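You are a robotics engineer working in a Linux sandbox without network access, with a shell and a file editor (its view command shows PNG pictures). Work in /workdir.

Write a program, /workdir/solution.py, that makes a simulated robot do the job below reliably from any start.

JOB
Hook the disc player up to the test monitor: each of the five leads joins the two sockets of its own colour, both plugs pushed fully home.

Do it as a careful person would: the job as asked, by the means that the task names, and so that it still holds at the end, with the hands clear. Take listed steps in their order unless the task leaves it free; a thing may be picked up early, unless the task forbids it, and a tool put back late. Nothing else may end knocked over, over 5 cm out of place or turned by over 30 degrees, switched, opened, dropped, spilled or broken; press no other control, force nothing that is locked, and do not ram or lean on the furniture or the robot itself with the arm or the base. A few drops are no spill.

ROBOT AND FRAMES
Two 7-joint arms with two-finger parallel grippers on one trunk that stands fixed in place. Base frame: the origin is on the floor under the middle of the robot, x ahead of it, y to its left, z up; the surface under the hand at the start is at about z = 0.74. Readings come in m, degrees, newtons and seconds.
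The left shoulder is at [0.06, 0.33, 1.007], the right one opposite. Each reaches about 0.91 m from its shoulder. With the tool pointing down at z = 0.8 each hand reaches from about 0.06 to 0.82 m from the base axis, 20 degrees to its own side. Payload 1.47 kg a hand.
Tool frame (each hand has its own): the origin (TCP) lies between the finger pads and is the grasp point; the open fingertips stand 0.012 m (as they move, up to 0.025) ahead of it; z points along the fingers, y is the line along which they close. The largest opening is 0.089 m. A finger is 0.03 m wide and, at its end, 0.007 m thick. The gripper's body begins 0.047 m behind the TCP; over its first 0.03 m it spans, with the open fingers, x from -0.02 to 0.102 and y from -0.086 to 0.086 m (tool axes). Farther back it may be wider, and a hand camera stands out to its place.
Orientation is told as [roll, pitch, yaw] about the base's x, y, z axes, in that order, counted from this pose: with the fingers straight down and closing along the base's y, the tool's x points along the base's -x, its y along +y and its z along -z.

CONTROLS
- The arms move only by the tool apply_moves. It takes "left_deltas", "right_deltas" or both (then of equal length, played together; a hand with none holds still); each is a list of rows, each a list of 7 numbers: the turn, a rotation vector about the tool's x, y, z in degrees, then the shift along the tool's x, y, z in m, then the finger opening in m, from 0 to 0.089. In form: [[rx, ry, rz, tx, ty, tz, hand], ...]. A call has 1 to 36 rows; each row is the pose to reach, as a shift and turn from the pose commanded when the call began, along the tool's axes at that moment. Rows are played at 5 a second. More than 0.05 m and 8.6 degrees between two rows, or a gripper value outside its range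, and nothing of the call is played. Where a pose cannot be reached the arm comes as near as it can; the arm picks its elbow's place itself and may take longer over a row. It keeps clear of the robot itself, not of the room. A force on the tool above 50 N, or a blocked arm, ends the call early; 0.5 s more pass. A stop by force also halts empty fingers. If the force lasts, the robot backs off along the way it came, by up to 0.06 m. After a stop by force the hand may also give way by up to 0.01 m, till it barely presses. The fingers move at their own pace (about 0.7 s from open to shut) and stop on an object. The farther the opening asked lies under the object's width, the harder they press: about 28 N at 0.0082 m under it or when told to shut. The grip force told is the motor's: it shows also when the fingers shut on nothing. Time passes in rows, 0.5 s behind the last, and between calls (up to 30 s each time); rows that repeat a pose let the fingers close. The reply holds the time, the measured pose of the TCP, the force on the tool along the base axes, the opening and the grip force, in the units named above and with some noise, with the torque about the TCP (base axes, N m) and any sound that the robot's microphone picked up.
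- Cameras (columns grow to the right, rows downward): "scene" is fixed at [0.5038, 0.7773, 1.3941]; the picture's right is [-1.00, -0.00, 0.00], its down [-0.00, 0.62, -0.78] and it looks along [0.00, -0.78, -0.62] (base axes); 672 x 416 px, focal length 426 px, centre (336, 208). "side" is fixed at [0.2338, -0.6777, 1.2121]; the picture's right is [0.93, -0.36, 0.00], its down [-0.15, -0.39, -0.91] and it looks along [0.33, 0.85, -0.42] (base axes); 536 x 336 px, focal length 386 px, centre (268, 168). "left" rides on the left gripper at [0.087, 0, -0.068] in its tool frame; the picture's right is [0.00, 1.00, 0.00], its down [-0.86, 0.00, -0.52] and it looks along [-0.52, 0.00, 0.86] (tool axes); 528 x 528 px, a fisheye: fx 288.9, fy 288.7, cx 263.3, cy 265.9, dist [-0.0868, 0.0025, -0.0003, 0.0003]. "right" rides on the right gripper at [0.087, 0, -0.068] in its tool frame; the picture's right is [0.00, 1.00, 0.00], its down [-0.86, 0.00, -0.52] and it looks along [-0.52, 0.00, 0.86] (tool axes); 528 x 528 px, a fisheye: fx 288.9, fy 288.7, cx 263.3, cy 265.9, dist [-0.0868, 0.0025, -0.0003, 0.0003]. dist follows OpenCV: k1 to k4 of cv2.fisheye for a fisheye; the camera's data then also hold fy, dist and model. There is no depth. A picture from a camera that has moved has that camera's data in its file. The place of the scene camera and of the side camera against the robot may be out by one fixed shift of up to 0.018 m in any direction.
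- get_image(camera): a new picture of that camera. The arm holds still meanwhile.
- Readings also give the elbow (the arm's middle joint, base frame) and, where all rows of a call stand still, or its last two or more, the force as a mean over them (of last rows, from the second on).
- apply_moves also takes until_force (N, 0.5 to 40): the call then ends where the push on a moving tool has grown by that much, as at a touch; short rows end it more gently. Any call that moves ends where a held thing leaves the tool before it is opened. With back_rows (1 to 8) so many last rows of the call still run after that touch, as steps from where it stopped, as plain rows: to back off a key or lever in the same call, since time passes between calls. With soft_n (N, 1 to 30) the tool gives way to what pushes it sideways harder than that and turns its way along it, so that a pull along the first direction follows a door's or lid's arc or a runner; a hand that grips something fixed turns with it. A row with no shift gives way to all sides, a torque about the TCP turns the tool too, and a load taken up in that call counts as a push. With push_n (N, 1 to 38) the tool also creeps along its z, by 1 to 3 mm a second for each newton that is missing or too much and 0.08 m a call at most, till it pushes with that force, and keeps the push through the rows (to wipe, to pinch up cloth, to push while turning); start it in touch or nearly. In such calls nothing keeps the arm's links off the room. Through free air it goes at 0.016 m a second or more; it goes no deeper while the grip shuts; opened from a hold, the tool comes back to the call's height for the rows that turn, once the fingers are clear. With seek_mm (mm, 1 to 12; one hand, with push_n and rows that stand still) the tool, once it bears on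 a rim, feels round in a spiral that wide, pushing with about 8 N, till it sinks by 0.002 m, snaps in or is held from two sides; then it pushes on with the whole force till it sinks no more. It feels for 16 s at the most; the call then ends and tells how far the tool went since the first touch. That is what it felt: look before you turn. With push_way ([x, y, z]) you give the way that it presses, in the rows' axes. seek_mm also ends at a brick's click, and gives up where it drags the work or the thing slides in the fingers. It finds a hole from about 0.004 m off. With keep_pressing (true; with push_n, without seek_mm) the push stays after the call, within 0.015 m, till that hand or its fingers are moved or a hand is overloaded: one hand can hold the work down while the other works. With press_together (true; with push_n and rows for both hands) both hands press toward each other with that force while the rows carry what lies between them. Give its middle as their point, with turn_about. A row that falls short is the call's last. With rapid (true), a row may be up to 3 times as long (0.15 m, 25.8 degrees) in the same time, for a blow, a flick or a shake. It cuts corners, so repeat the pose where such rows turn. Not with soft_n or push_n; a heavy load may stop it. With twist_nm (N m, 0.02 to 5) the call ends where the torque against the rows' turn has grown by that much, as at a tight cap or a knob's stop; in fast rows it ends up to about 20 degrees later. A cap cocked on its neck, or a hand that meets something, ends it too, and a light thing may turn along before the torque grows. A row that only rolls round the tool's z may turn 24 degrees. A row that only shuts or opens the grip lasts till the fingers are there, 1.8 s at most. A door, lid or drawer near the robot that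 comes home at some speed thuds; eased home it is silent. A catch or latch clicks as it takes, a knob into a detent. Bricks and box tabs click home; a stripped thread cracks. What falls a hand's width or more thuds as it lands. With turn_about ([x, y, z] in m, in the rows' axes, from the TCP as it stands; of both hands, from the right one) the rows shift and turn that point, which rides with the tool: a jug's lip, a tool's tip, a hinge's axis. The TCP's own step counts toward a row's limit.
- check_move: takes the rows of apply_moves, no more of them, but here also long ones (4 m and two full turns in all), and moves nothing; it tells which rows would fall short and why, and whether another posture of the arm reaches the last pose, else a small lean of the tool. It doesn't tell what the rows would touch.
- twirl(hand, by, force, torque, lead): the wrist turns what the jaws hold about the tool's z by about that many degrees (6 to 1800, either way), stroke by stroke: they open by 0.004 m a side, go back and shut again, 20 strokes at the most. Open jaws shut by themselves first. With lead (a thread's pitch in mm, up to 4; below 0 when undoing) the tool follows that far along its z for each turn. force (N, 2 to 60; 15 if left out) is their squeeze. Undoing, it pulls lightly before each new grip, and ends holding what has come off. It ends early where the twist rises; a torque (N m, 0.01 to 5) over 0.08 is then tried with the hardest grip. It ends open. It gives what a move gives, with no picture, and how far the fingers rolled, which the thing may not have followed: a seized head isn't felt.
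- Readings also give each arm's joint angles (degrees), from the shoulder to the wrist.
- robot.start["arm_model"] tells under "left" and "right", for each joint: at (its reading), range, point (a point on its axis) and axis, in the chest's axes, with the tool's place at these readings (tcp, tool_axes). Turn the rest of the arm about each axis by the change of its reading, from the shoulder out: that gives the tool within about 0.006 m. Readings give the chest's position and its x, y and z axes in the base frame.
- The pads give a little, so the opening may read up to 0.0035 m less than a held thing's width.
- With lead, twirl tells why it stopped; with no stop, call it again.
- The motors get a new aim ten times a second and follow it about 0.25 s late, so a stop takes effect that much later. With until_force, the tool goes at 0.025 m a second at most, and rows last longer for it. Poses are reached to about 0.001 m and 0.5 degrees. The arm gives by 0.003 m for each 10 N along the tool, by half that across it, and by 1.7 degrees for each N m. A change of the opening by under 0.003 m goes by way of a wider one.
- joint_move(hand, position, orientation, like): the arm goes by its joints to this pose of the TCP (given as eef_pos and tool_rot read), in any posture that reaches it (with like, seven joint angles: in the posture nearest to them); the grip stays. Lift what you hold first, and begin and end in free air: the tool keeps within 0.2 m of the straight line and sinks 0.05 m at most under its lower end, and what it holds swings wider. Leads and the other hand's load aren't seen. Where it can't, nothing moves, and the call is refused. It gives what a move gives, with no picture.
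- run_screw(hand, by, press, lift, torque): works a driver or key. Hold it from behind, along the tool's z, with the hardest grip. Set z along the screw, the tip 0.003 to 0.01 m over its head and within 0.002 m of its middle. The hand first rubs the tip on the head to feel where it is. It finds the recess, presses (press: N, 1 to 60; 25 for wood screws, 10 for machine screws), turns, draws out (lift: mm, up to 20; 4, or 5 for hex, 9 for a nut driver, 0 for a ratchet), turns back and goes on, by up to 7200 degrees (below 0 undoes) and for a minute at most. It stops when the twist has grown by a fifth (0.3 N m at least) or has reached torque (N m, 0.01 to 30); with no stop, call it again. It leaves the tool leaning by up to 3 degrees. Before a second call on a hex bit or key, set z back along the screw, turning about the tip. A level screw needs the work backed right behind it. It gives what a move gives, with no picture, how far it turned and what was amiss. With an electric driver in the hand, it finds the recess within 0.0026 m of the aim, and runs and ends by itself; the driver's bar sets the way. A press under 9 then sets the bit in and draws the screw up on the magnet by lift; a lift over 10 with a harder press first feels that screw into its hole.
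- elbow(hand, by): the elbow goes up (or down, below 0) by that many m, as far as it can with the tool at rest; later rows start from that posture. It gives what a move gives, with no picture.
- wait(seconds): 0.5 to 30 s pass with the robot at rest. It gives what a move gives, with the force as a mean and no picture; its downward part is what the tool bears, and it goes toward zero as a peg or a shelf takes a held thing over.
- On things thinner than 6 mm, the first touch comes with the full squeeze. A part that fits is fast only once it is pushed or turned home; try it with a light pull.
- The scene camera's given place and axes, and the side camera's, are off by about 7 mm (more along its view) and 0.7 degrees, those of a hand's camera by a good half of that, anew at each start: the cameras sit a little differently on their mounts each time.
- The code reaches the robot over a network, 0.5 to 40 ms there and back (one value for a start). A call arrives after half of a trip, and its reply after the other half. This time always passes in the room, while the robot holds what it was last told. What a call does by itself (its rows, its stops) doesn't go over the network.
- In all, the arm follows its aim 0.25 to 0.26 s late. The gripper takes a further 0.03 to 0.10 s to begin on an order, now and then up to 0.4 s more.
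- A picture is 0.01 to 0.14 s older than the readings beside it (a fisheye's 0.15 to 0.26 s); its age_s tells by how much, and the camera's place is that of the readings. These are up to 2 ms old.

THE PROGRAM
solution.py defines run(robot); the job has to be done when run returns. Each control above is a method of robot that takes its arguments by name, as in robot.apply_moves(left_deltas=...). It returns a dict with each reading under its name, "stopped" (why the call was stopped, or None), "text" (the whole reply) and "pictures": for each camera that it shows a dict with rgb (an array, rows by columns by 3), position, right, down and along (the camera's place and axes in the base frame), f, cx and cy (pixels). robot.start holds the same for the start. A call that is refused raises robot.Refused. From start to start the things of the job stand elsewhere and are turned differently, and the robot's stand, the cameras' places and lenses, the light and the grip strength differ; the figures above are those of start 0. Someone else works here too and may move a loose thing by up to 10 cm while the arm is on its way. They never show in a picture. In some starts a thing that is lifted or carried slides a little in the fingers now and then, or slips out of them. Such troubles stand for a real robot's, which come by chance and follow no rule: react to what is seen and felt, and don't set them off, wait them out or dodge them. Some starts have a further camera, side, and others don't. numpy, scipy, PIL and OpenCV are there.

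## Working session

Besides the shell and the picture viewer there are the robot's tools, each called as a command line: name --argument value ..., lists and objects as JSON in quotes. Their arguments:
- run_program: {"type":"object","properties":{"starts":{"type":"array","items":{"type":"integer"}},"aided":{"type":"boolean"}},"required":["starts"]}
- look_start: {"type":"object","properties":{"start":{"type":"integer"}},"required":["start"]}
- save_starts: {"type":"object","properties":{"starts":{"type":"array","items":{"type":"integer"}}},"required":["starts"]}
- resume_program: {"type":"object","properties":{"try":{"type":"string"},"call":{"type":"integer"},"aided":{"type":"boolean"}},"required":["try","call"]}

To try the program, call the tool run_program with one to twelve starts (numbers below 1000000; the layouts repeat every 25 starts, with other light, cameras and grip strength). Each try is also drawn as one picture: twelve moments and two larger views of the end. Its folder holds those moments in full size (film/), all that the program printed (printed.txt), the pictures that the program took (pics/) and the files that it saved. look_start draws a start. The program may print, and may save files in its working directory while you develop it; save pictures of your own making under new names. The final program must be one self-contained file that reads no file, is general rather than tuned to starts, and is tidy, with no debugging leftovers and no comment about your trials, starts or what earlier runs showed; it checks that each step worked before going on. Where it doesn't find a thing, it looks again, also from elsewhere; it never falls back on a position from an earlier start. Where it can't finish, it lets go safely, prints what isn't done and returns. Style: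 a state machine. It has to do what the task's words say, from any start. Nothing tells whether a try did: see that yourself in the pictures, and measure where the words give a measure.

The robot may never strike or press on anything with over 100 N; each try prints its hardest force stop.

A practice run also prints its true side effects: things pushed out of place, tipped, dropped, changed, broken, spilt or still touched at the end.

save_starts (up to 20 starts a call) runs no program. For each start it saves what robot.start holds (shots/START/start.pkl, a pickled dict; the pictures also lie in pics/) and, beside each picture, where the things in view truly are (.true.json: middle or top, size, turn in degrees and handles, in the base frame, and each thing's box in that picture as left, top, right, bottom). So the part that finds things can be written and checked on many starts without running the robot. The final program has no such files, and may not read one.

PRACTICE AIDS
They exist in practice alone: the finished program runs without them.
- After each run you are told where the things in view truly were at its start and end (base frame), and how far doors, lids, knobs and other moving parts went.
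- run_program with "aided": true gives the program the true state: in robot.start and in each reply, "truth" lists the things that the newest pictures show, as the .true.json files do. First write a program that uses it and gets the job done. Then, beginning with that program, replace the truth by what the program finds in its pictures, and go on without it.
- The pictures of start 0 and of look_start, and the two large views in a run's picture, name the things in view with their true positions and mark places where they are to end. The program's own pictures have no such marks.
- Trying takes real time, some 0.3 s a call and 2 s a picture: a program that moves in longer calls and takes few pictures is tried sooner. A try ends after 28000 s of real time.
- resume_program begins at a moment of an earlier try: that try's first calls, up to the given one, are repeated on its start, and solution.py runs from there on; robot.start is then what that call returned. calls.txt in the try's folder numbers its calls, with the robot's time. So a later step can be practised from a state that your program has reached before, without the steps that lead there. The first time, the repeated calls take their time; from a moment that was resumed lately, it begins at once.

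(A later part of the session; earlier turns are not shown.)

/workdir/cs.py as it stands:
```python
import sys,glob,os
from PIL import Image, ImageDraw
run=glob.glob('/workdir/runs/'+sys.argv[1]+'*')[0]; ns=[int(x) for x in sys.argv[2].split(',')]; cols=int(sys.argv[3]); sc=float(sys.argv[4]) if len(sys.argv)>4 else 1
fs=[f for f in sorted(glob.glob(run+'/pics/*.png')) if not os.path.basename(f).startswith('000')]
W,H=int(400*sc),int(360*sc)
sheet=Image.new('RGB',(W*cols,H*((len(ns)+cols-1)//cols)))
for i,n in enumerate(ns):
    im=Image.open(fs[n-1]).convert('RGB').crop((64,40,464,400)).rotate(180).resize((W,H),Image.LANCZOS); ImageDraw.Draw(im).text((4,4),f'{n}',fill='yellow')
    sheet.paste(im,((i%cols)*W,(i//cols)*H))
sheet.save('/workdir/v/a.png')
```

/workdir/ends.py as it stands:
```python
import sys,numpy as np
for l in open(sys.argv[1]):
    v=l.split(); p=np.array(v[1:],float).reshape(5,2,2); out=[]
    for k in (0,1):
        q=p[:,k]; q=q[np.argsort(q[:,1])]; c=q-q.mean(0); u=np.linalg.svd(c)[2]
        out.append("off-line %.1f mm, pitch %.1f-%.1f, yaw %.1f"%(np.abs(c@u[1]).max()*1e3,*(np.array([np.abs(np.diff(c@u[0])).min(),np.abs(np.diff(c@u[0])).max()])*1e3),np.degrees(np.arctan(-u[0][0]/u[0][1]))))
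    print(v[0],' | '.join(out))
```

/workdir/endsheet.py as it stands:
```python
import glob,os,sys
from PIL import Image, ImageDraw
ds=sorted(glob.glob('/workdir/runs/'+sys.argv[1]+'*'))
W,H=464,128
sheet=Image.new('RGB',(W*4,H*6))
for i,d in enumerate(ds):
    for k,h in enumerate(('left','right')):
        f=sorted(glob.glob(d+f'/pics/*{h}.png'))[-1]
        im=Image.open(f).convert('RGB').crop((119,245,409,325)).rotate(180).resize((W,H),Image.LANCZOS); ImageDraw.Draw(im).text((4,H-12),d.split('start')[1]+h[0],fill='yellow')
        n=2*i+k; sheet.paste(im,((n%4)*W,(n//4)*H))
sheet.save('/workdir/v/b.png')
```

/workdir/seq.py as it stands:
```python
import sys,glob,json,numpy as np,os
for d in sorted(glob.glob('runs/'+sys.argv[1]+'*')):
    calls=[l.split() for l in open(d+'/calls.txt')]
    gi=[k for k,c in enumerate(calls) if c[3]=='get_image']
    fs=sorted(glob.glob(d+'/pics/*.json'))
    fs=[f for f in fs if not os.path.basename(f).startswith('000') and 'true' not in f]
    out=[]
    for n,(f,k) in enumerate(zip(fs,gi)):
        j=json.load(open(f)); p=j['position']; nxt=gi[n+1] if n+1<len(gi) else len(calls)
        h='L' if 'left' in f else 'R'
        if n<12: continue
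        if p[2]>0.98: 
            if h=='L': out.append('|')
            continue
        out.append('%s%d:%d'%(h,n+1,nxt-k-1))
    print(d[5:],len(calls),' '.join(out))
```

```bash
cd /workdir && cat > ends030.txt <<'E'
618 .682 .302 .674 -.05 .681 .269 .675 .082 .684 .368 .675 .049 .68 .236 .674 .016 .683 .335 .674 -.017
2000 .679 .227 .68 -.111 .684 .195 .684 .02 .669 .293 .683 -.013 .689 .162 .682 -.046 .674 .26 .681 -.078
2001 .696 .29 .655 -.043 .697 .257 .664 .089 .693 .356 .661 .056 .698 .225 .659 .023 .694 .323 .657 -.01
2010 .663 .236 .684 -.104 .662 .203 .682 .028 .665 .302 .683 -.005 .66 .17 .683 -.038 .664 .269 .683 -.071
2011 .696 .35 .669 .011 .695 .317 .678 .142 .698 .416 .675 .11 .694 .284 .673 .077 .697 .383 .671 .044
2012 .73 .181 .707 -.155 .732 .148 .705 -.023 .726 .247 .706 -.056 .735 .115 .706 -.089 .728 .214 .707 -.122
2013 .694 .144 .702 -.206 .696 .111 .702 -.074 .689 .21 .702 -.107 .698 .078 .702 -.14 .691 .177 .702 -.173
2014 .669 .242 .664 -.095 .67 .21 .671 .037 .666 .308 .67 .004 .671 .177 .668 -.029 .667 .275 .666 -.062
2015 .702 .24 .697 -.093 .702 .207 .698 .039 .702 .306 .697 .006 .702 .174 .697 -.027 .702 .273 .697 -.06
2016 .66 .195 .659 -.143 .659 .162 .68 -.013 .662 .261 .675 -.045 .658 .129 .67 -.078 .661 .228 .665 -.11
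2017 .697 .185 .702 -.156 .699 .152 .702 -.024 .694 .251 .702 -.057 .7 .119 .702 -.09 .696 .218 .702 -.123
2019 .686 .271 .688 -.062 .687 .238 .687 .07 .684 .337 .688 .037 .689 .205 .688 .004 .685 .304 .688 -.029
E
python3 ends.py ends030.txt; python3 seq.py 030 | sed -E 's/ \| [LR][0-9]+:9 [LR][0-9]+:1[123] [LR][0-9]+:[12]/ ./g'; python3 endsheet.py 030
```

```text
618 off-line 0.0 mm, pitch 33.0-33.0, yaw -1.7 | off-line 0.4 mm, pitch 33.0-33.0, yaw -0.5
2000 off-line 0.1 mm, pitch 32.4-33.4, yaw 8.7 | off-line 0.0 mm, pitch 32.0-33.0, yaw -1.8
2001 off-line 0.4 mm, pitch 32.0-33.1, yaw 2.3 | off-line 0.4 mm, pitch 33.1-33.1, yaw -3.8
2010 off-line 0.4 mm, pitch 33.0-33.1, yaw -2.1 | off-line 0.4 mm, pitch 33.0-33.0, yaw 0.7
2011 off-line 0.0 mm, pitch 33.0-33.0, yaw -1.7 | off-line 0.4 mm, pitch 32.1-33.1, yaw -3.8
2012 off-line 0.4 mm, pitch 33.1-33.1, yaw 3.8 | off-line 0.3 mm, pitch 33.0-33.0, yaw 0.9
2013 off-line 0.4 mm, pitch 33.1-33.1, yaw 4.0 | off-line 0.0 mm, pitch 33.0-33.0, yaw -0.0
2014 off-line 0.4 mm, pitch 32.0-33.1, yaw 2.3 | off-line 0.4 mm, pitch 33.0-33.1, yaw -3.1
2015 off-line 0.0 mm, pitch 33.0-33.0, yaw -0.0 | off-line 0.4 mm, pitch 33.0-33.0, yaw -0.3
2016 off-line 0.0 mm, pitch 33.0-33.0, yaw -1.7 | off-line 0.4 mm, pitch 32.4-33.5, yaw -9.1
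2017 off-line 0.3 mm, pitch 33.0-33.1, yaw 2.6 | off-line 0.0 mm, pitch 33.0-33.0, yaw -0.0
2019 off-line 0.4 mm, pitch 33.0-33.1, yaw 2.1 | off-line 0.4 mm, pitch 33.0-33.0, yaw 0.3
030_start2000 299 . . . . . . . . . . L63:0 R64:1
030_start2001 328 | R15:9 R16:15 . . . . . . . . . . L67:0 R68:1
030_start2010 297 . . . . . . . . . . L63:0 R64:1
030_start2011 301 R14:9 R15:11 R16:1 . . . . . . . . . L62:0 R63:1
030_start2012 297 . . . . . . . . . . L63:0 R64:1
030_start2013 296 . . . . . . . . . . L63:0 R64:1
030_start2014 314 | R15:10 . . . . . . . . . . L66:0 R67:1
030_start2015 312 . . . . . . . | L50:10 . . . L66:0 R67:1
030_start2016 298 . . . . . . . . . . L63:0 R64:1
030_start2017 327 . | L20:9 L21:15 L22:1 L23:11 L24:1 L25:9 L26:1 . . . . . . . . L67:0 R68:1
030_start2019 330 . | L20:10 | L23:9 L24:16 L25:1 L26:9 L27:1 . . . . . . . . L68:0 R69:1
030_start618 314 | L15:10 . . . . . . . . . . L66:0 R67:1
```

View /workdir/v/b.png

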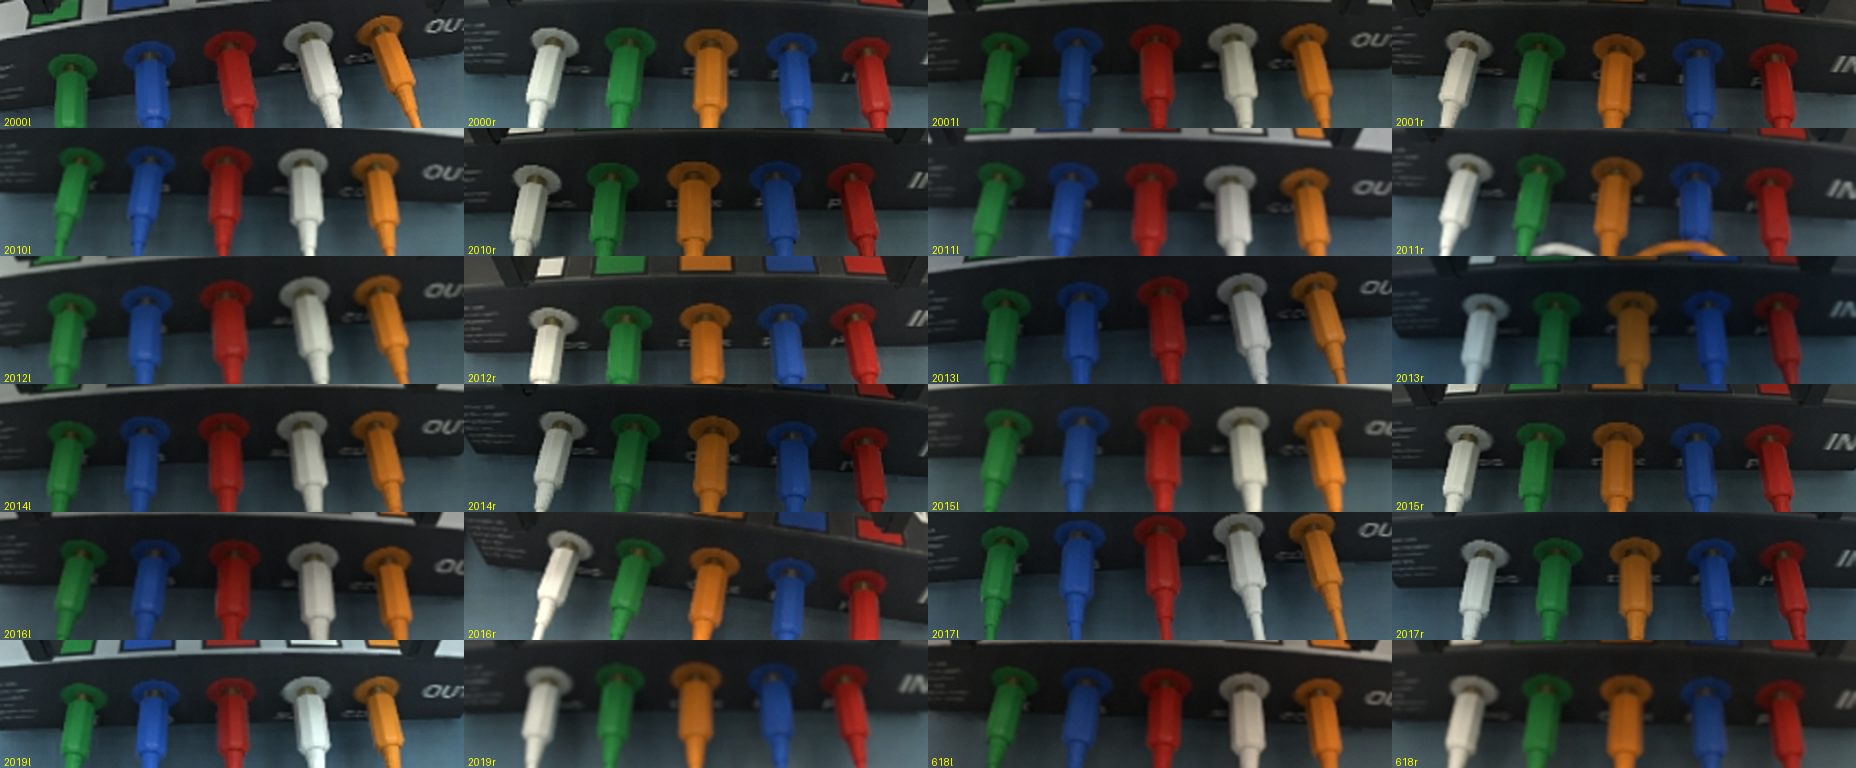

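```bash
cd /workdir && python3 cs.py 030_start2017 20,21,22,24,26 5 0.9; cp v/a.png v/c1.png; python3 cs.py 030_start2019 20,23,24,25,27 5 0.9; cp v/a.png v/c2.png; python3 cs.py 030_start2001 14,15,16,18,19 5 0.9; python3 -c "
from PIL import Image
ims=[Image.open('/workdir/v/'+n) for n in ('c1.png','c2.png','a.png')]
s=Image.new('RGB',(ims[0].width,sum(i.height for i in ims)))
for k,i in enumerate(ims): s.paste(i,(0,k*i.height))
s.save('/workdir/v/a.png')"
```

```text
(no output)
```

View /workdir/v/a.png

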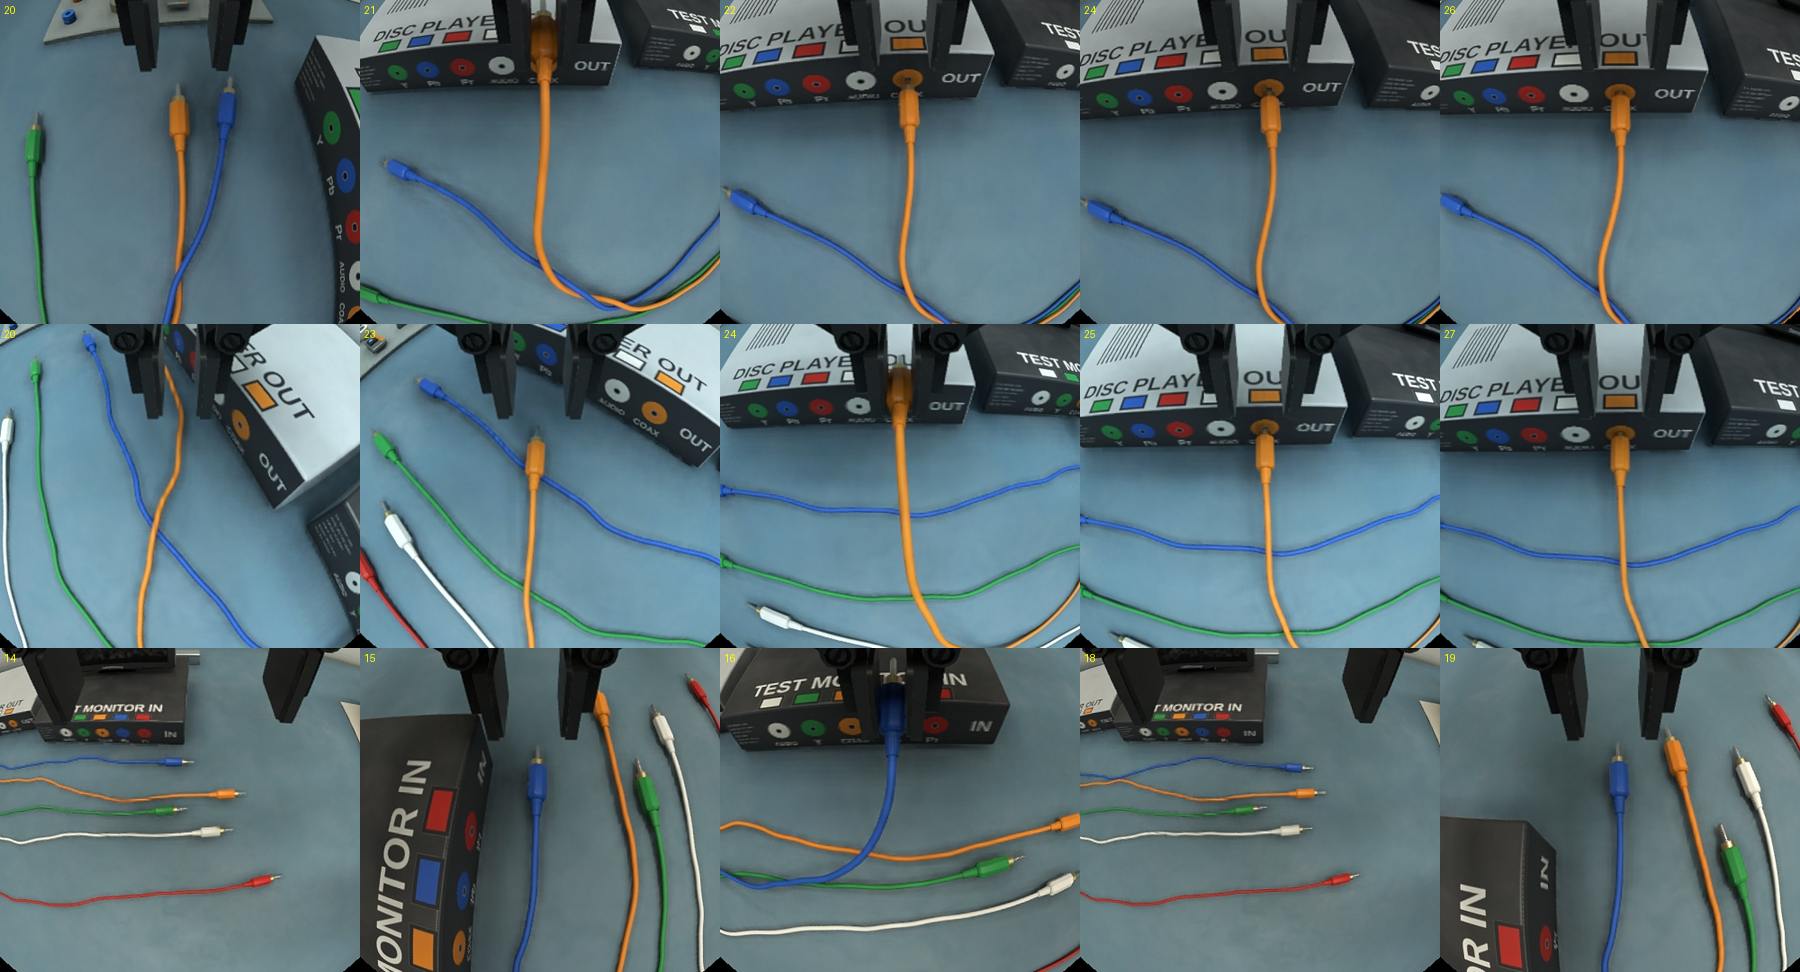

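run_program --starts '[2020,2022,2023,51203,77724,130921,264418,398211,456702,612345,745607,899914]'

```text
start 2020: the program ran to its end; ended at 492 s after 297 calls; force stops 0; side effects: none; picture: runs/031_start2020/film.png
truly, at the start (base frame, m): red phono lead middle [0.505, -0.015, 0.744]; red plug middle [0.474, 0.228, 0.746], turned 150.0 degrees; red plug middle [0.566, -0.256, 0.746], turned -172.0 degrees; white phono lead middle [0.444, 0.031, 0.743]; white plug middle [0.452, 0.282, 0.746], turned 13.0 degrees; white plug middle [0.44, -0.221, 0.746], turned 9.0 degrees; green phono lead middle [0.514, 0.039, 0.744]; green plug middle [0.553, 0.286, 0.746], turned 6.0 degrees; green plug middle [0.477, -0.21, 0.746], turned 173.0 degrees; orange phono lead middle [0.533, 0.082, 0.743]; orange plug middle [0.495, 0.328, 0.746], turned 121.0 degrees; orange plug middle [0.569, -0.163, 0.746], turned 30.0 degrees; blue phono lead middle [0.656, -0.007, 0.743]; blue plug middle [0.627, 0.242, 0.746], turned 18.0 degrees; blue plug middle [0.691, -0.256, 0.746], turned 27.0 degrees
truly, at the end (base frame, m): red phono lead middle [0.583, 0.064, 0.758]; red plug middle [0.689, 0.231, 0.772], turned -134.0 degrees; red plug middle [0.68, -0.111, 0.772], turned 22.0 degrees; white phono lead middle [0.559, 0.114, 0.757]; white plug middle [0.691, 0.198, 0.772], turned -90.0 degrees; white plug middle [0.687, 0.021, 0.772], turned -93.0 degrees; green phono lead middle [0.575, 0.144, 0.754]; green plug middle [0.686, 0.297, 0.772], turned -87.0 degrees; green plug middle [0.685, -0.012, 0.772], turned -92.0 degrees; orange phono lead middle [0.566, 0.083, 0.753]; orange plug middle [0.693, 0.165, 0.772], turned 135.0 degrees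; orange plug middle [0.684, -0.045, 0.772], turned 86.0 degrees; blue phono lead middle [0.584, 0.096, 0.753]; blue plug middle [0.688, 0.264, 0.772], turned -131.0 degrees; blue plug middle [0.682, -0.078, 0.772], turned -64.0 degrees; blue damper middle [0.503, 0.476, 0.753], turned -90.0 degrees
All five leads are home at both ends.

start 2022: the program ran to its end; ended at 495 s after 297 calls; force stops 0; side effects: none; picture: runs/031_start2022/film.png
truly, at the start (base frame, m): red phono lead middle [0.466, 0.097, 0.744]; red plug middle [0.456, 0.347, 0.746], turned 42.0 degrees; red plug middle [0.48, -0.153, 0.746], turned 49.0 degrees; white phono lead middle [0.476, 0.045, 0.743]; white plug middle [0.509, 0.294, 0.746], turned 1.0 degrees; white plug middle [0.446, -0.205, 0.746], turned 3.0 degrees; green phono lead middle [0.578, -0.004, 0.743]; green plug middle [0.659, 0.228, 0.747], turned 78.0 degrees; green plug middle [0.53, -0.248, 0.746], turned -5.0 degrees; orange phono lead middle [0.617, 0.001, 0.744]; orange plug middle [0.599, 0.251, 0.746], turned 5.0 degrees; orange plug middle [0.645, -0.249, 0.746], turned 49.0 degrees; blue phono lead middle [0.64, 0.128, 0.743]; blue plug middle [0.613, 0.377, 0.746], turned 13.0 degrees; blue plug middle [0.67, -0.121, 0.746], turned 35.0 degrees; blue damper middle [0.503, 0.476, 0.753], turned -90.0 degrees
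truly, at the end (base frame, m): red phono lead middle [0.592, 0.075, 0.759]; red plug middle [0.689, 0.249, 0.772], turned 114.0 degrees; red plug middle [0.69, -0.105, 0.772], turned -11.0 degrees; white phono lead middle [0.563, 0.127, 0.754]; white plug middle [0.69, 0.216, 0.772], turned -148.0 degrees; white plug middle [0.694, 0.027, 0.772], turned 87.0 degrees; green phono lead middle [0.586, 0.142, 0.755]; green plug middle [0.687, 0.315, 0.772], turned 94.0 degrees; green plug middle [0.693, -0.006, 0.772], turned 86.0 degrees; orange phono lead middle [0.587, 0.072, 0.753]; orange plug middle [0.691, 0.183, 0.772], turned 92.0 degrees; orange plug middle [0.692, -0.039, 0.772], turned 101.0 degrees; blue phono lead middle [0.594, 0.112, 0.753]; blue plug middle [0.688, 0.282, 0.772], turned -165.0 degrees; blue plug middle [0.691, -0.071, 0.772], turned -91.0 degrees; blue damper middle [0.503, 0.476, 0.753], turned -90.0 degrees
All five leads are home at both ends.

start 2023: the program ran to its end; ended at 486 s after 298 calls; force stops 0; side effects: none; picture: runs/031_start2023/film.png
truly, at the start (base frame, m): red phono lead middle [0.411, -0.115, 0.743]; red plug middle [0.382, 0.135, 0.746], turned 18.0 degrees; red plug middle [0.445, -0.364, 0.746], turned 22.0 degrees; white phono lead middle [0.472, 0.017, 0.743]; white plug middle [0.436, 0.266, 0.746], turned 28.0 degrees; white plug middle [0.514, -0.231, 0.746], turned 24.0 degrees; green phono lead middle [0.594, -0.069, 0.744]; green plug middle [0.619, 0.176, 0.746], turned 74.0 degrees; green plug middle [0.577, -0.318, 0.746], turned 4.0 degrees; orange phono lead middle [0.593, 0.027, 0.743]; orange plug middle [0.581, 0.276, 0.746], turned 9.0 degrees; orange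 plug middle [0.604, -0.221, 0.746], turned 153.0 degrees; blue phono lead middle [0.637, 0.005, 0.743]; blue plug middle [0.638, 0.257, 0.746], turned 8.0 degrees; blue plug middle [0.641, -0.246, 0.746], turned 15.0 degrees; blue damper middle [0.503, 0.376, 0.753], turned -90.0 degrees
truly, at the end (base frame, m): red phono lead middle [0.577, -0.041, 0.76]; red plug middle [0.677, 0.128, 0.772], turned -154.0 degrees; red plug middle [0.693, -0.202, 0.772], turned -79.0 degrees; white phono lead middle [0.559, 0.009, 0.755]; white plug middle [0.684, 0.095, 0.772], turned 129.0 degrees; white plug middle [0.697, -0.07, 0.772], turned -55.0 degrees; green phono lead middle [0.571, 0.024, 0.753]; green plug middle [0.665, 0.193, 0.772], turned -80.0 degrees; green plug middle [0.696, -0.103, 0.772], turned -91.0 degrees; orange phono lead middle [0.575, -0.008, 0.754]; orange plug middle [0.69, 0.063, 0.772], turned 138.0 degrees; orange plug middle [0.695, -0.136, 0.772], turned 88.0 degrees; blue phono lead middle [0.578, -0.004, 0.752]; blue plug middle [0.671, 0.16, 0.772], turned -79.0 degrees; blue plug middle [0.694, -0.169, 0.772], turned -45.0 degrees; blue damper middle [0.503, 0.376, 0.753], turned -90.0 degrees
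All five leads are home at both ends.

start 51203: the program ran to its end; ended at 559 s after 333 calls; force stops 0; side effects: none; picture: runs/031_start51203/film.png
truly, at the start (base frame, m): red phono lead middle [0.474, 0.015, 0.743]; red plug middle [0.432, 0.262, 0.746], turned 19.0 degrees; red plug middle [0.522, -0.231, 0.746], turned 24.0 degrees; white phono lead middle [0.493, 0.001, 0.744]; white plug middle [0.506, 0.253, 0.746], turned 176.0 degrees; white plug middle [0.471, -0.249, 0.746], turned -4.0 degrees; green phono lead middle [0.54, 0.134, 0.743]; green plug middle [0.542, 0.386, 0.746], turned 17.0 degrees; green plug middle [0.543, -0.117, 0.746], turned 13.0 degrees; orange phono lead middle [0.683, 0.203, 0.743]; orange plug middle [0.752, 0.445, 0.746], turned -80.0 degrees; orange plug middle [0.616, -0.038, 0.747], turned 75.0 degrees; blue phono lead middle [0.652, 0.003, 0.743]; blue plug middle [0.622, 0.253, 0.746], turned 16.0 degrees; blue plug middle [0.686, -0.246, 0.746], turned 24.0 degrees; blue damper middle [0.503, 0.476, 0.753], turned -90.0 degrees
truly, at the end (base frame, m): red phono lead middle [0.581, 0.089, 0.76]; red plug middle [0.678, 0.26, 0.772], turned -127.0 degrees; red plug middle [0.68, -0.092, 0.772], turned -75.0 degrees; white phono lead middle [0.555, 0.138, 0.753]; white plug middle [0.677, 0.227, 0.772], turned -136.0 degrees; white plug middle [0.691, 0.04, 0.772], turned 84.0 degrees; green phono lead middle [0.578, 0.174, 0.754]; green plug middle [0.681, 0.326, 0.772], turned 174.0 degrees; green plug middle [0.688, 0.007, 0.772], turned 83.0 degrees; orange phono lead middle [0.555, 0.094, 0.754]; orange plug middle [0.675, 0.194, 0.772], turned -161.0 degrees; orange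 plug middle [0.685, -0.026, 0.772], turned 43.0 degrees; blue phono lead middle [0.585, 0.122, 0.753]; blue plug middle [0.679, 0.293, 0.772], turned 124.0 degrees; blue plug middle [0.683, -0.059, 0.772], turned 85.0 degrees; blue damper middle [0.503, 0.476, 0.753], turned -90.0 degrees
All five leads are home at both ends.

start 77724: the program ran to its end; ended at 567 s after 332 calls; force stops 0; side effects: none; picture: runs/031_start77724/film.png
truly, at the start (base frame, m): red phono lead middle [0.457, -0.056, 0.743]; red plug middle [0.429, 0.193, 0.746], turned 18.0 degrees; red plug middle [0.491, -0.306, 0.746], turned 22.0 degrees; white phono lead middle [0.498, 0.082, 0.743]; white plug middle [0.488, 0.333, 0.746], turned 22.0 degrees; white plug middle [0.514, -0.169, 0.746], turned 18.0 degrees; green phono lead middle [0.605, -0.032, 0.743]; green plug middle [0.614, 0.219, 0.746], turned 16.0 degrees; green plug middle [0.602, -0.283, 0.746], turned 11.0 degrees; orange phono lead middle [0.549, -0.021, 0.743]; orange plug middle [0.571, 0.229, 0.746], turned 5.0 degrees; orange plug middle [0.531, -0.272, 0.746], turned 14.0 degrees; blue phono lead middle [0.694, 0.137, 0.743]; blue plug middle [0.761, 0.38, 0.746], turned -22.0 degrees; blue plug middle [0.633, -0.107, 0.746], turned 49.0 degrees; blue damper middle [0.503, 0.426, 0.753], turned -90.0 degrees
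truly, at the end (base frame, m): red phono lead middle [0.583, 0.002, 0.758]; red plug middle [0.681, 0.169, 0.772], turned 112.0 degrees; red plug middle [0.694, -0.165, 0.772], turned 15.0 degrees; white phono lead middle [0.557, 0.052, 0.755]; white plug middle [0.688, 0.137, 0.772], turned -178.0 degrees; white plug middle [0.687, -0.033, 0.772], turned 18.0 degrees; green phono lead middle [0.58, 0.058, 0.752]; green plug middle [0.668, 0.233, 0.772], turned 102.0 degrees; green plug middle [0.688, -0.067, 0.772], turned 74.0 degrees; orange phono lead middle [0.569, 0.011, 0.754]; orange plug middle [0.695, 0.104, 0.772], turned 173.0 degrees; orange plug middle [0.69, -0.099, 0.772], turned -25.0 degrees; blue phono lead middle [0.579, 0.021, 0.755]; blue plug middle [0.674, 0.201, 0.772], turned 127.0 degrees; blue plug middle [0.692, -0.132, 0.772], turned 26.0 degrees; blue damper middle [0.503, 0.426, 0.753], turned -90.0 degrees
All five leads are home at both ends.

start 130921: the program ran to its end; ended at 560 s after 330 calls; force stops 0; side effects: none; picture: runs/031_start130921/film.png
truly, at the start (base frame, m): red phono lead middle [0.464, -0.058, 0.743]; red plug middle [0.413, 0.188, 0.746], turned 21.0 degrees; red plug middle [0.52, -0.304, 0.746], turned 14.0 degrees; white phono lead middle [0.497, 0.047, 0.744]; white plug middle [0.516, 0.297, 0.746], turned -1.0 degrees; white plug middle [0.431, -0.189, 0.746], turned 57.0 degrees; green phono lead middle [0.639, -0.02, 0.743]; green plug middle [0.671, 0.226, 0.746], turned 4.0 degrees; green plug middle [0.624, -0.269, 0.746], turned 10.0 degrees; orange phono lead middle [0.601, 0.061, 0.743]; orange plug middle [0.605, 0.312, 0.746], turned 7.0 degrees; orange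 plug middle [0.602, -0.191, 0.746], turned 12.0 degrees; blue phono lead middle [0.682, -0.053, 0.744]; blue plug middle [0.624, 0.193, 0.746], turned 85.0 degrees; blue plug middle [0.73, -0.3, 0.746], turned 11.0 degrees; blue damper middle [0.503, 0.426, 0.753], turned -90.0 degrees
truly, at the end (base frame, m): red phono lead middle [0.587, 0.016, 0.759]; red plug middle [0.69, 0.184, 0.772], turned 47.0 degrees; red plug middle [0.692, -0.157, 0.772], turned -25.0 degrees; white phono lead middle [0.565, 0.065, 0.755]; white plug middle [0.691, 0.151, 0.772], turned 93.0 degrees; white plug middle [0.699, -0.025, 0.772], turned 86.0 degrees; green phono lead middle [0.582, 0.089, 0.752]; green plug middle [0.686, 0.25, 0.772], turned -87.0 degrees; green plug middle [0.697, -0.058, 0.772], turned -60.0 degrees; orange phono lead middle [0.577, 0.043, 0.753]; orange plug middle [0.693, 0.118, 0.772], turned -110.0 degrees; orange plug middle [0.696, -0.091, 0.772], turned -70.0 degrees; blue phono lead middle [0.591, 0.054, 0.754]; blue plug middle [0.687, 0.217, 0.772], turned 95.0 degrees; blue plug middle [0.694, -0.124, 0.772], turned 86.0 degrees; blue damper middle [0.503, 0.426, 0.753], turned -90.0 degrees
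All five leads are home at both ends.

start 264418: the program ran to its end; ended at 627 s after 371 calls; force stops 0; side effects: none; picture: runs/031_start264418/film.png
truly, at the start (base frame, m): red phono lead middle [0.436, 0.01, 0.743]; red plug middle [0.437, 0.262, 0.746], turned 12.0 degrees; red plug middle [0.44, -0.241, 0.746], turned 29.0 degrees; white phono lead middle [0.475, 0.151, 0.743]; white plug middle [0.504, 0.401, 0.746], turned 13.0 degrees; white plug middle [0.458, -0.1, 0.746], turned 6.0 degrees; green phono lead middle [0.536, 0.164, 0.743]; green plug middle [0.545, 0.415, 0.746], turned 16.0 degrees; green plug middle [0.533, -0.087, 0.746], turned 11.0 degrees; orange phono lead middle [0.645, 0.062, 0.743]; orange plug middle [0.604, 0.31, 0.746], turned 31.0 degrees; orange plug middle [0.69, -0.184, 0.746], turned 24.0 degrees; blue phono lead middle [0.626, 0.077, 0.744]; blue plug middle [0.671, 0.325, 0.746], turned -10.0 degrees; blue plug middle [0.61, -0.174, 0.746], turned 171.0 degrees; blue damper middle [0.503, 0.526, 0.753], turned -90.0 degrees
truly, at the end (base frame, m): red phono lead middle [0.554, 0.067, 0.76]; red plug middle [0.616, 0.246, 0.772], turned -120.0 degrees; red plug middle [0.673, -0.051, 0.772], turned -81.0 degrees; white phono lead middle [0.52, 0.136, 0.757]; white plug middle [0.629, 0.216, 0.772], turned -49.0 degrees; white plug middle [0.675, 0.082, 0.772], turned 89.0 degrees; green phono lead middle [0.515, 0.152, 0.757]; green plug middle [0.592, 0.308, 0.772], turned -104.0 degrees; green plug middle [0.674, 0.048, 0.772], turned -89.0 degrees; orange phono lead middle [0.573, 0.126, 0.761]; orange plug middle [0.641, 0.185, 0.772], turned 113.0 degrees; orange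 plug middle [0.674, 0.016, 0.772], turned -90.0 degrees; blue phono lead middle [0.54, 0.122, 0.753]; blue plug middle [0.604, 0.277, 0.772], turned -70.0 degrees; blue plug middle [0.674, -0.017, 0.772], turned 3.0 degrees; blue damper middle [0.503, 0.526, 0.753], turned -90.0 degrees
All five leads are home at both ends.

start 398211: the program ran to its end; ended at 526 s after 319 calls; force stops 0; side effects: none; picture: runs/031_start398211/film.png
truly, at the start (base frame, m): red phono lead middle [0.594, 0.099, 0.743]; red plug middle [0.653, 0.338, 0.746], turned 8.0 degrees; red plug middle [0.558, -0.146, 0.746], turned 14.0 degrees; white phono lead middle [0.599, 0.11, 0.745]; white plug middle [0.608, 0.356, 0.746], turned 168.0 degrees; white plug middle [0.609, -0.138, 0.746], turned -1.0 degrees; green phono lead middle [0.503, 0.177, 0.743]; green plug middle [0.536, 0.426, 0.746], turned 10.0 degrees; green plug middle [0.474, -0.073, 0.746], turned 6.0 degrees; orange phono lead middle [0.611, 0.081, 0.745]; orange plug middle [0.579, 0.326, 0.746], turned -2.0 degrees; orange plug middle [0.677, -0.16, 0.746], turned -171.0 degrees; blue phono lead middle [0.66, 0.178, 0.743]; blue plug middle [0.673, 0.429, 0.746], turned 0.0 degrees; blue plug middle [0.627, -0.069, 0.747], turned 83.0 degrees
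truly, at the end (base frame, m): red phono lead middle [0.581, 0.187, 0.756]; red plug middle [0.696, 0.35, 0.772], turned 89.0 degrees; red plug middle [0.669, 0.011, 0.772], turned 84.0 degrees; white phono lead middle [0.62, 0.177, 0.757]; white plug middle [0.695, 0.318, 0.772], turned -91.0 degrees; white plug middle [0.678, 0.142, 0.772], turned 86.0 degrees; green phono lead middle [0.576, 0.272, 0.754]; green plug middle [0.698, 0.417, 0.772], turned 43.0 degrees; green plug middle [0.675, 0.11, 0.772], turned -91.0 degrees; orange phono lead middle [0.617, 0.138, 0.76]; orange plug middle [0.694, 0.284, 0.772], turned -91.0 degrees; orange plug middle [0.673, 0.077, 0.772], turned -93.0 degrees; blue phono lead middle [0.585, 0.225, 0.752]; blue plug middle [0.697, 0.384, 0.772], turned 91.0 degrees; blue plug middle [0.67, 0.044, 0.772], turned 82.0 degrees; blue damper middle [0.503, 0.576, 0.753], turned -90.0 degrees
All five leads are home at both ends.

start 456702: the program ran to its end; ended at 481 s after 298 calls; force stops 0; side effects: none; picture: runs/031_start456702/film.png
truly, at the start (base frame, m): red phono lead middle [0.46, -0.065, 0.743]; red plug middle [0.414, 0.183, 0.746], turned 24.0 degrees; red plug middle [0.476, -0.315, 0.746], turned 25.0 degrees; white phono lead middle [0.486, 0.022, 0.743]; white plug middle [0.469, 0.273, 0.746], turned 166.0 degrees; white plug middle [0.503, -0.229, 0.746], turned 4.0 degrees; green phono lead middle [0.517, 0.007, 0.743]; green plug middle [0.509, 0.248, 0.746], turned 146.0 degrees; green plug middle [0.537, -0.233, 0.746], turned 156.0 degrees; orange phono lead middle [0.495, -0.039, 0.745]; orange plug middle [0.535, 0.202, 0.746], turned 147.0 degrees; orange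 plug middle [0.514, -0.288, 0.746], turned 2.0 degrees; blue phono lead middle [0.631, 0.044, 0.743]; blue plug middle [0.611, 0.295, 0.746], turned 16.0 degrees; blue plug middle [0.657, -0.206, 0.746], turned 25.0 degrees; blue damper middle [0.503, 0.376, 0.753], turned -90.0 degrees
truly, at the end (base frame, m): red phono lead middle [0.582, -0.046, 0.76]; red plug middle [0.67, 0.132, 0.772], turned 179.0 degrees; red plug middle [0.695, -0.214, 0.772], turned 61.0 degrees; white phono lead middle [0.553, 0.01, 0.754]; white plug middle [0.673, 0.099, 0.772], turned -113.0 degrees; white plug middle [0.69, -0.082, 0.772], turned 92.0 degrees; green phono lead middle [0.569, 0.037, 0.754]; green plug middle [0.665, 0.198, 0.772], turned 171.0 degrees; green plug middle [0.691, -0.115, 0.772], turned -37.0 degrees; orange phono lead middle [0.558, -0.042, 0.754]; orange plug middle [0.675, 0.066, 0.772], turned 145.0 degrees; orange plug middle [0.692, -0.148, 0.772], turned -60.0 degrees; blue phono lead middle [0.583, -0.01, 0.753]; blue plug middle [0.667, 0.165, 0.772], turned -108.0 degrees; blue plug middle [0.693, -0.181, 0.772], turned -33.0 degrees; blue damper middle [0.503, 0.376, 0.753], turned -90.0 degrees
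All five leads are home at both ends.

start 612345: the program ran to its end; ended at 491 s after 300 calls; force stops 0; side effects: none; picture: runs/031_start612345/film.png
truly, at the start (base frame, m): red phono lead middle [0.505, -0.015, 0.744]; red plug middle [0.474, 0.228, 0.746], turned 150.0 degrees; red plug middle [0.566, -0.256, 0.746], turned -172.0 degrees; white phono lead middle [0.444, 0.031, 0.743]; white plug middle [0.452, 0.282, 0.746], turned 13.0 degrees; white plug middle [0.44, -0.22, 0.746], turned 9.0 degrees; green phono lead middle [0.514, 0.039, 0.744]; green plug middle [0.553, 0.286, 0.746], turned 6.0 degrees; green plug middle [0.477, -0.209, 0.746], turned 173.0 degrees; orange phono lead middle [0.533, 0.083, 0.743]; orange plug middle [0.495, 0.328, 0.746], turned 121.0 degrees; orange plug middle [0.569, -0.163, 0.746], turned 30.0 degrees; blue phono lead middle [0.656, -0.007, 0.743]; blue plug middle [0.626, 0.243, 0.746], turned 18.0 degrees; blue plug middle [0.691, -0.256, 0.746], turned 27.0 degrees; test monitor middle [0.782, -0.05, 0.844], turned -93.0 degrees
truly, at the end (base frame, m): red phono lead middle [0.583, 0.064, 0.757]; red plug middle [0.689, 0.231, 0.772], turned -87.0 degrees; red plug middle [0.68, -0.11, 0.772], turned -92.0 degrees; white phono lead middle [0.559, 0.115, 0.756]; white plug middle [0.691, 0.198, 0.772], turned -121.0 degrees; white plug middle [0.687, 0.021, 0.772], turned 86.0 degrees; green phono lead middle [0.575, 0.144, 0.755]; green plug middle [0.686, 0.297, 0.772], turned -87.0 degrees; green plug middle [0.685, -0.012, 0.772], turned -92.0 degrees; orange phono lead middle [0.565, 0.082, 0.753]; orange plug middle [0.693, 0.165, 0.772], turned -128.0 degrees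; orange plug middle [0.684, -0.045, 0.772], turned 85.0 degrees; blue phono lead middle [0.584, 0.096, 0.752]; blue plug middle [0.688, 0.264, 0.772], turned 164.0 degrees; blue plug middle [0.682, -0.078, 0.772], turned -11.0 degrees; blue damper middle [0.503, 0.476, 0.753], turned -90.0 degrees
All five leads are home at both ends.

start 745607: the program ran to its end; ended at 483 s after 300 calls; force stops 0; side effects: none; picture: runs/031_start745607/film.png
truly, at the start (base frame, m): red phono lead middle [0.513, 0.035, 0.743]; red plug middle [0.461, 0.277, 0.746], turned 164.0 degrees; red plug middle [0.575, -0.206, 0.746], turned 33.0 degrees; white phono lead middle [0.49, 0.2, 0.744]; white plug middle [0.468, 0.449, 0.746], turned 12.0 degrees; white plug middle [0.497, -0.048, 0.747], turned 83.0 degrees; green phono lead middle [0.623, 0.063, 0.743]; green plug middle [0.569, 0.305, 0.747], turned 104.0 degrees; green plug middle [0.665, -0.179, 0.746], turned 160.0 degrees; orange phono lead middle [0.586, 0.18, 0.743]; orange plug middle [0.606, 0.431, 0.746], turned 3.0 degrees; orange plug middle [0.572, -0.071, 0.746], turned 23.0 degrees; blue phono lead middle [0.625, 0.125, 0.744]; blue plug middle [0.651, 0.374, 0.746], turned 20.0 degrees; blue plug middle [0.606, -0.126, 0.746], turned 1.0 degrees
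truly, at the end (base frame, m): red phono lead middle [0.584, 0.117, 0.763]; red plug middle [0.696, 0.289, 0.772], turned -49.0 degrees; red plug middle [0.673, -0.057, 0.772], turned 50.0 degrees; white phono lead middle [0.554, 0.175, 0.755]; white plug middle [0.697, 0.256, 0.772], turned 166.0 degrees; white plug middle [0.666, 0.075, 0.772], turned 94.0 degrees; green phono lead middle [0.609, 0.194, 0.76]; green plug middle [0.693, 0.354, 0.772], turned -87.0 degrees; green plug middle [0.668, 0.042, 0.772], turned 92.0 degrees; orange phono lead middle [0.561, 0.13, 0.753]; orange plug middle [0.699, 0.223, 0.772], turned -146.0 degrees; orange plug middle [0.669, 0.009, 0.772], turned 92.0 degrees; blue phono lead middle [0.594, 0.155, 0.753]; blue plug middle [0.694, 0.322, 0.772], turned 93.0 degrees; blue plug middle [0.671, -0.024, 0.772], turned -47.0 degrees; blue damper middle [0.503, 0.526, 0.753], turned -90.0 degrees
All five leads are home at both ends.

start 899914: the program ran to its end; ended at 535 s after 314 calls; force stops 0; side effects: none; picture: runs/031_start899914/film.png
truly, at the start (base frame, m): red phono lead middle [0.493, 0.011, 0.743]; red plug middle [0.445, 0.255, 0.746], turned 21.0 degrees; red plug middle [0.548, -0.233, 0.746], turned 33.0 degrees; white phono lead middle [0.503, 0.0, 0.744]; white plug middle [0.507, 0.248, 0.746], turned -164.0 degrees; white plug middle [0.489, -0.25, 0.746], turned 10.0 degrees; green phono lead middle [0.582, 0.014, 0.743]; green plug middle [0.55, 0.26, 0.746], turned 19.0 degrees; green plug middle [0.636, -0.23, 0.746], turned 27.0 degrees; orange phono lead middle [0.577, 0.138, 0.744]; orange plug middle [0.567, 0.388, 0.746], turned 15.0 degrees; orange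 plug middle [0.571, -0.11, 0.747], turned 82.0 degrees; blue phono lead middle [0.611, 0.136, 0.743]; blue plug middle [0.595, 0.384, 0.746], turned 17.0 degrees; blue plug middle [0.667, -0.108, 0.746], turned 61.0 degrees; test monitor middle [0.766, -0.035, 0.844], turned -93.0 degrees
truly, at the end (base frame, m): red phono lead middle [0.563, 0.078, 0.759]; red plug middle [0.666, 0.242, 0.772], turned -91.0 degrees; red plug middle [0.666, -0.095, 0.772], turned -64.0 degrees; white phono lead middle [0.541, 0.13, 0.754]; white plug middle [0.668, 0.209, 0.772], turned -146.0 degrees; white plug middle [0.673, 0.037, 0.772], turned 85.0 degrees; green phono lead middle [0.572, 0.137, 0.756]; green plug middle [0.664, 0.308, 0.772], turned -87.0 degrees; green plug middle [0.672, 0.004, 0.772], turned 88.0 degrees; orange phono lead middle [0.564, 0.113, 0.754]; orange plug middle [0.669, 0.176, 0.772], turned 97.0 degrees; orange plug middle [0.67, -0.029, 0.772], turned 87.0 degrees; blue phono lead middle [0.567, 0.118, 0.752]; blue plug middle [0.665, 0.275, 0.772], turned -46.0 degrees; blue plug middle [0.667, -0.062, 0.772], turned 83.0 degrees; blue damper middle [0.503, 0.476, 0.753], turned -90.0 degrees
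All five leads are home at both ends.
```

```bash
cd /workdir; python3 seq.py 031 | sed -E 's/ \| [LR][0-9]+:9 [LR][0-9]+:1[123] [LR][0-9]+:[12]/ ./g'; python3 seq.py 031_start264418; cat conv.py
```

```text
031_start130921 330 . | L20:13 | L23:10 . . . . . . . . . L69:0 R70:1
031_start2020 297 . . . . . . . . . . L63:0 R64:1
031_start2022 297 . . . . . . . . . . L63:0 R64:1
031_start2023 298 . . . . . . . . . . L63:0 R64:1
031_start264418 371 | L15:10 . | L23:13 . . . . | L46:9 L47:14 L48:1 L49:9 L50:2 | R53:13 . . . . L74:0 R75:1 L76:1
031_start398211 319 R14:9 R15:11 R16:1 . | R24:9 R25:14 R26:1 . . . . | L49:2 | L52:10 . . . L68:0 R69:1
031_start456702 298 . . . . . . . . . . L63:0 R64:1
031_start51203 333 . | R20:11 L21:14 . . . . . . . . . L67:0 R68:1
031_start612345 300 . . . . . . . . . . L63:0 R64:1
031_start745607 300 . | L20:9 L21:14 L22:1 . . . . . . . . L63:0 R64:1
031_start77724 332 . | R20:11 L21:14 . . . . . . . . . L67:0 R68:1
031_start899914 314 | R15:10 . . | R28:9 R29:14 R30:1 . . . . . . . L66:0 R67:1
031_start264418 371 | L15:10 | R18:9 R19:11 R20:1 | L23:13 | L26:9 L27:13 L28:2 | L31:9 L32:11 L33:1 | L36:9 L37:11 L38:1 | L41:9 L42:11 L43:1 | L46:9 L47:14 L48:1 L49:9 L50:2 | R53:13 | R56:9 R57:11 R58:1 | R61:9 R62:12 R63:1 | R66:9 R67:13 R68:1 | R71:9 R72:12 R73:1 L74:0 R75:1 L76:1
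# conv.py RUN 'view:left plugged:right plugged' ... : make vNNN.pkl (numbered as cs.py, from 1) for a final-build run
from dev import *
import dev, json, os
from PIL import Image
d=glob.glob('runs/'+sys.argv[1]+'*')[0]
ref=lv(sorted(glob.glob('runs/022_*/v012.pkl'))[0])
cam_at=ref.tool.to_tool(ref.given_at); cam_axes=ref.tool.axes.T@ref.given_axes
fs=[f for f in sorted(glob.glob(d+'/pics/*.png')) if not os.path.basename(f).startswith('000')]
def view(n,opening,mount):
    f=fs[n-1]; j=json.load(open(f[:-3]+'json')); j['rgb']=np.array(Image.open(f).convert('RGB')); hand='left' if 'left' in f else 'right'
    g=Rotation.from_matrix(np.array([j['right'],j['down'],j['along']]).T).as_matrix(); axes=g@cam_axes.T
    v=View(j,Pose.from_axes(np.array(j['position'])-axes@cam_at,axes,85*SIDE[hand]),opening,mount[hand]); v.hand=hand; return v
class R:
    n=0; mount={h:np.zeros(6) for h in HANDS}
    def look(s,hand): s.n+=1; return view(s.n,WIDE_OPEN,s.mount)
    def move_both(s,*a,**k): return True
job=Job.__new__(Job); job.rig=R(); job.units={}; job.bench=BENCH_GUESS; job.rounds=Counter(); job.travel=lambda *a,**k:None
print(job.find_units(),job.calibrate(),job.rig.n)
names={c[0]:c for c in COLOURS}
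for a in sys.argv[2:]:
    ns,l,r,*o=a.split(':')
    for h,p in zip(HANDS,(l,r)): job.units[h].plugged={names[c] for c in p}
    ns=ns.split('-')
    for n in range(int(ns[0]),int(ns[-1])+1):
        v=view(n,float(o[0]) if o else WIDE_OPEN,job.rig.mount)
        if not o or o[0]=='0.023': print(n,job.locate(v,job.units[v.hand]),job.units[v.hand].centre.round(4))
        pickle.dump(dict(hand=v.hand,picture=dict(rgb=cv2.imencode('.png',v.rgb)[1],f=v.focal[0],fy=v.focal[1],cx=v.centre[0],cy=v.centre[1],dist=v.dist,position=v.given_at,right=v.given_axes[:,0],down=v.given_axes[:,1],along=v.given_axes[:,2]),tool=(v.tool.at,*v.tool.angles),opening=v.opening,mount=job.rig.mount[v.hand],truth=None,units=[(u.centre,u.yaw,u.colours,u.has_screen,set(u.plugged)) for u in job.units.values()]),open(d+'/v%03d.pkl'%n,'wb'))
```

View /workdir/runs/031_start264418/film.png

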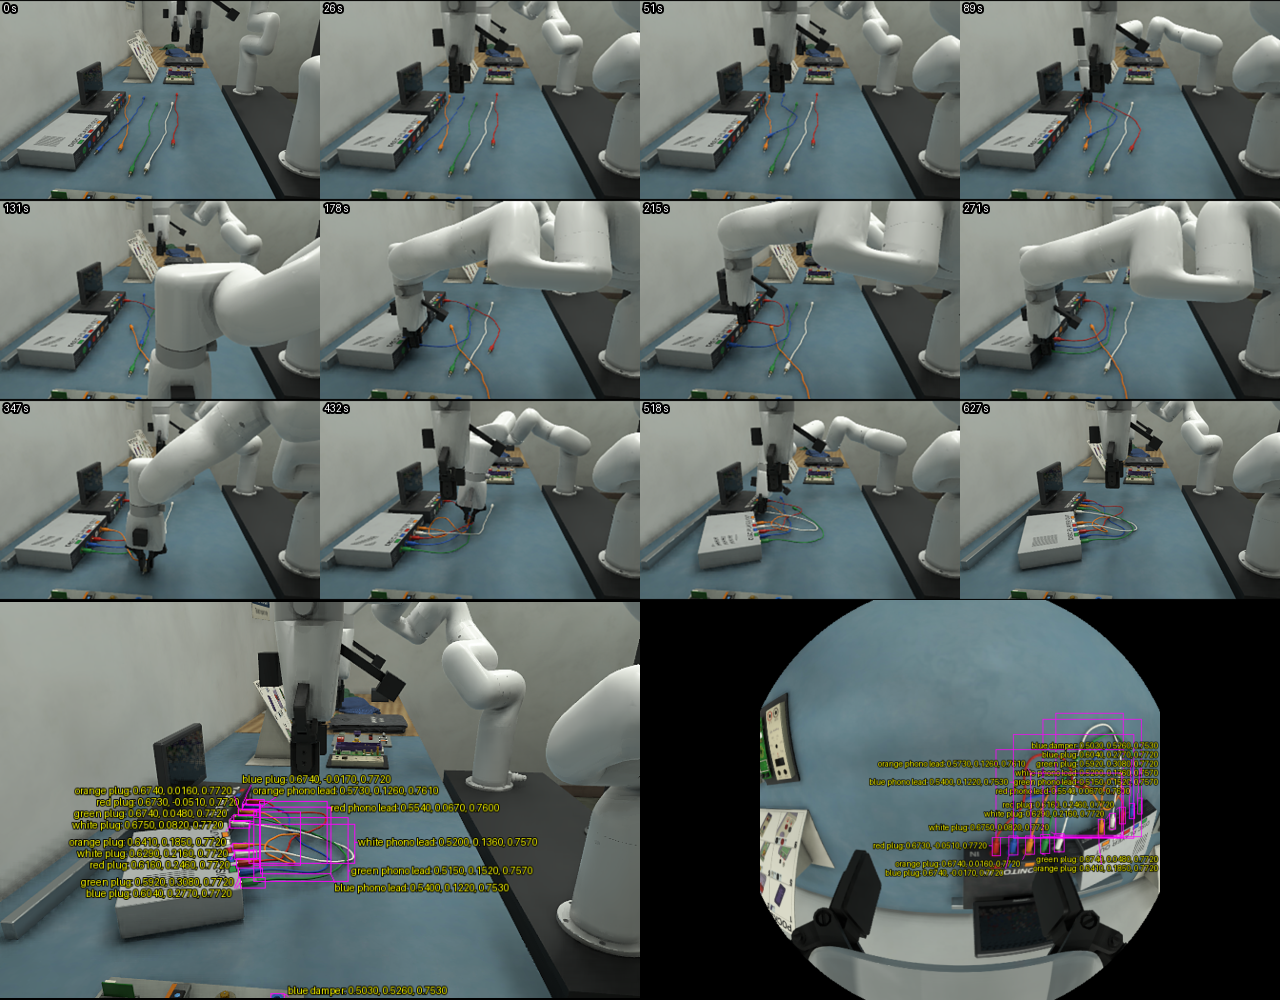

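```bash
cd /workdir && python3 cs.py 031_start264418 51,52,53,54,55,56 3 1.3; awk '$2>415 && $2<475' runs/031_start264418/calls.txt | tr '\n' ';'
```

```text
239 416.0 s apply_moves;240 416.0 s get_image;241 417.5 s apply_moves;242 418.8 s apply_moves;243 420.3 s apply_moves;244 421.4 s apply_moves;245 422.7 s apply_moves;246 424.4 s apply_moves;247 425.1 s apply_moves;248 426.4 s apply_moves;249 431.8 s apply_moves;250 433.1 s apply_moves;251 435.2 s apply_moves;252 436.6 s apply_moves;253 440.5 s apply_moves;254 440.5 s get_image;255 440.5 s get_image;256 444.3 s apply_moves;257 444.3 s get_image;258 445.3 s apply_moves;259 446.6 s apply_moves;260 448.1 s apply_moves;261 449.2 s apply_moves;262 450.8 s apply_moves;263 452.4 s apply_moves;264 453.1 s apply_moves;265 454.4 s apply_moves;266 464.7 s apply_moves;267 464.7 s get_image;268 465.6 s apply_moves;269 467.1 s apply_moves;270 468.2 s apply_moves;271 468.9 s apply_moves;272 472.9 s apply_moves;273 474.4 s apply_moves;
```

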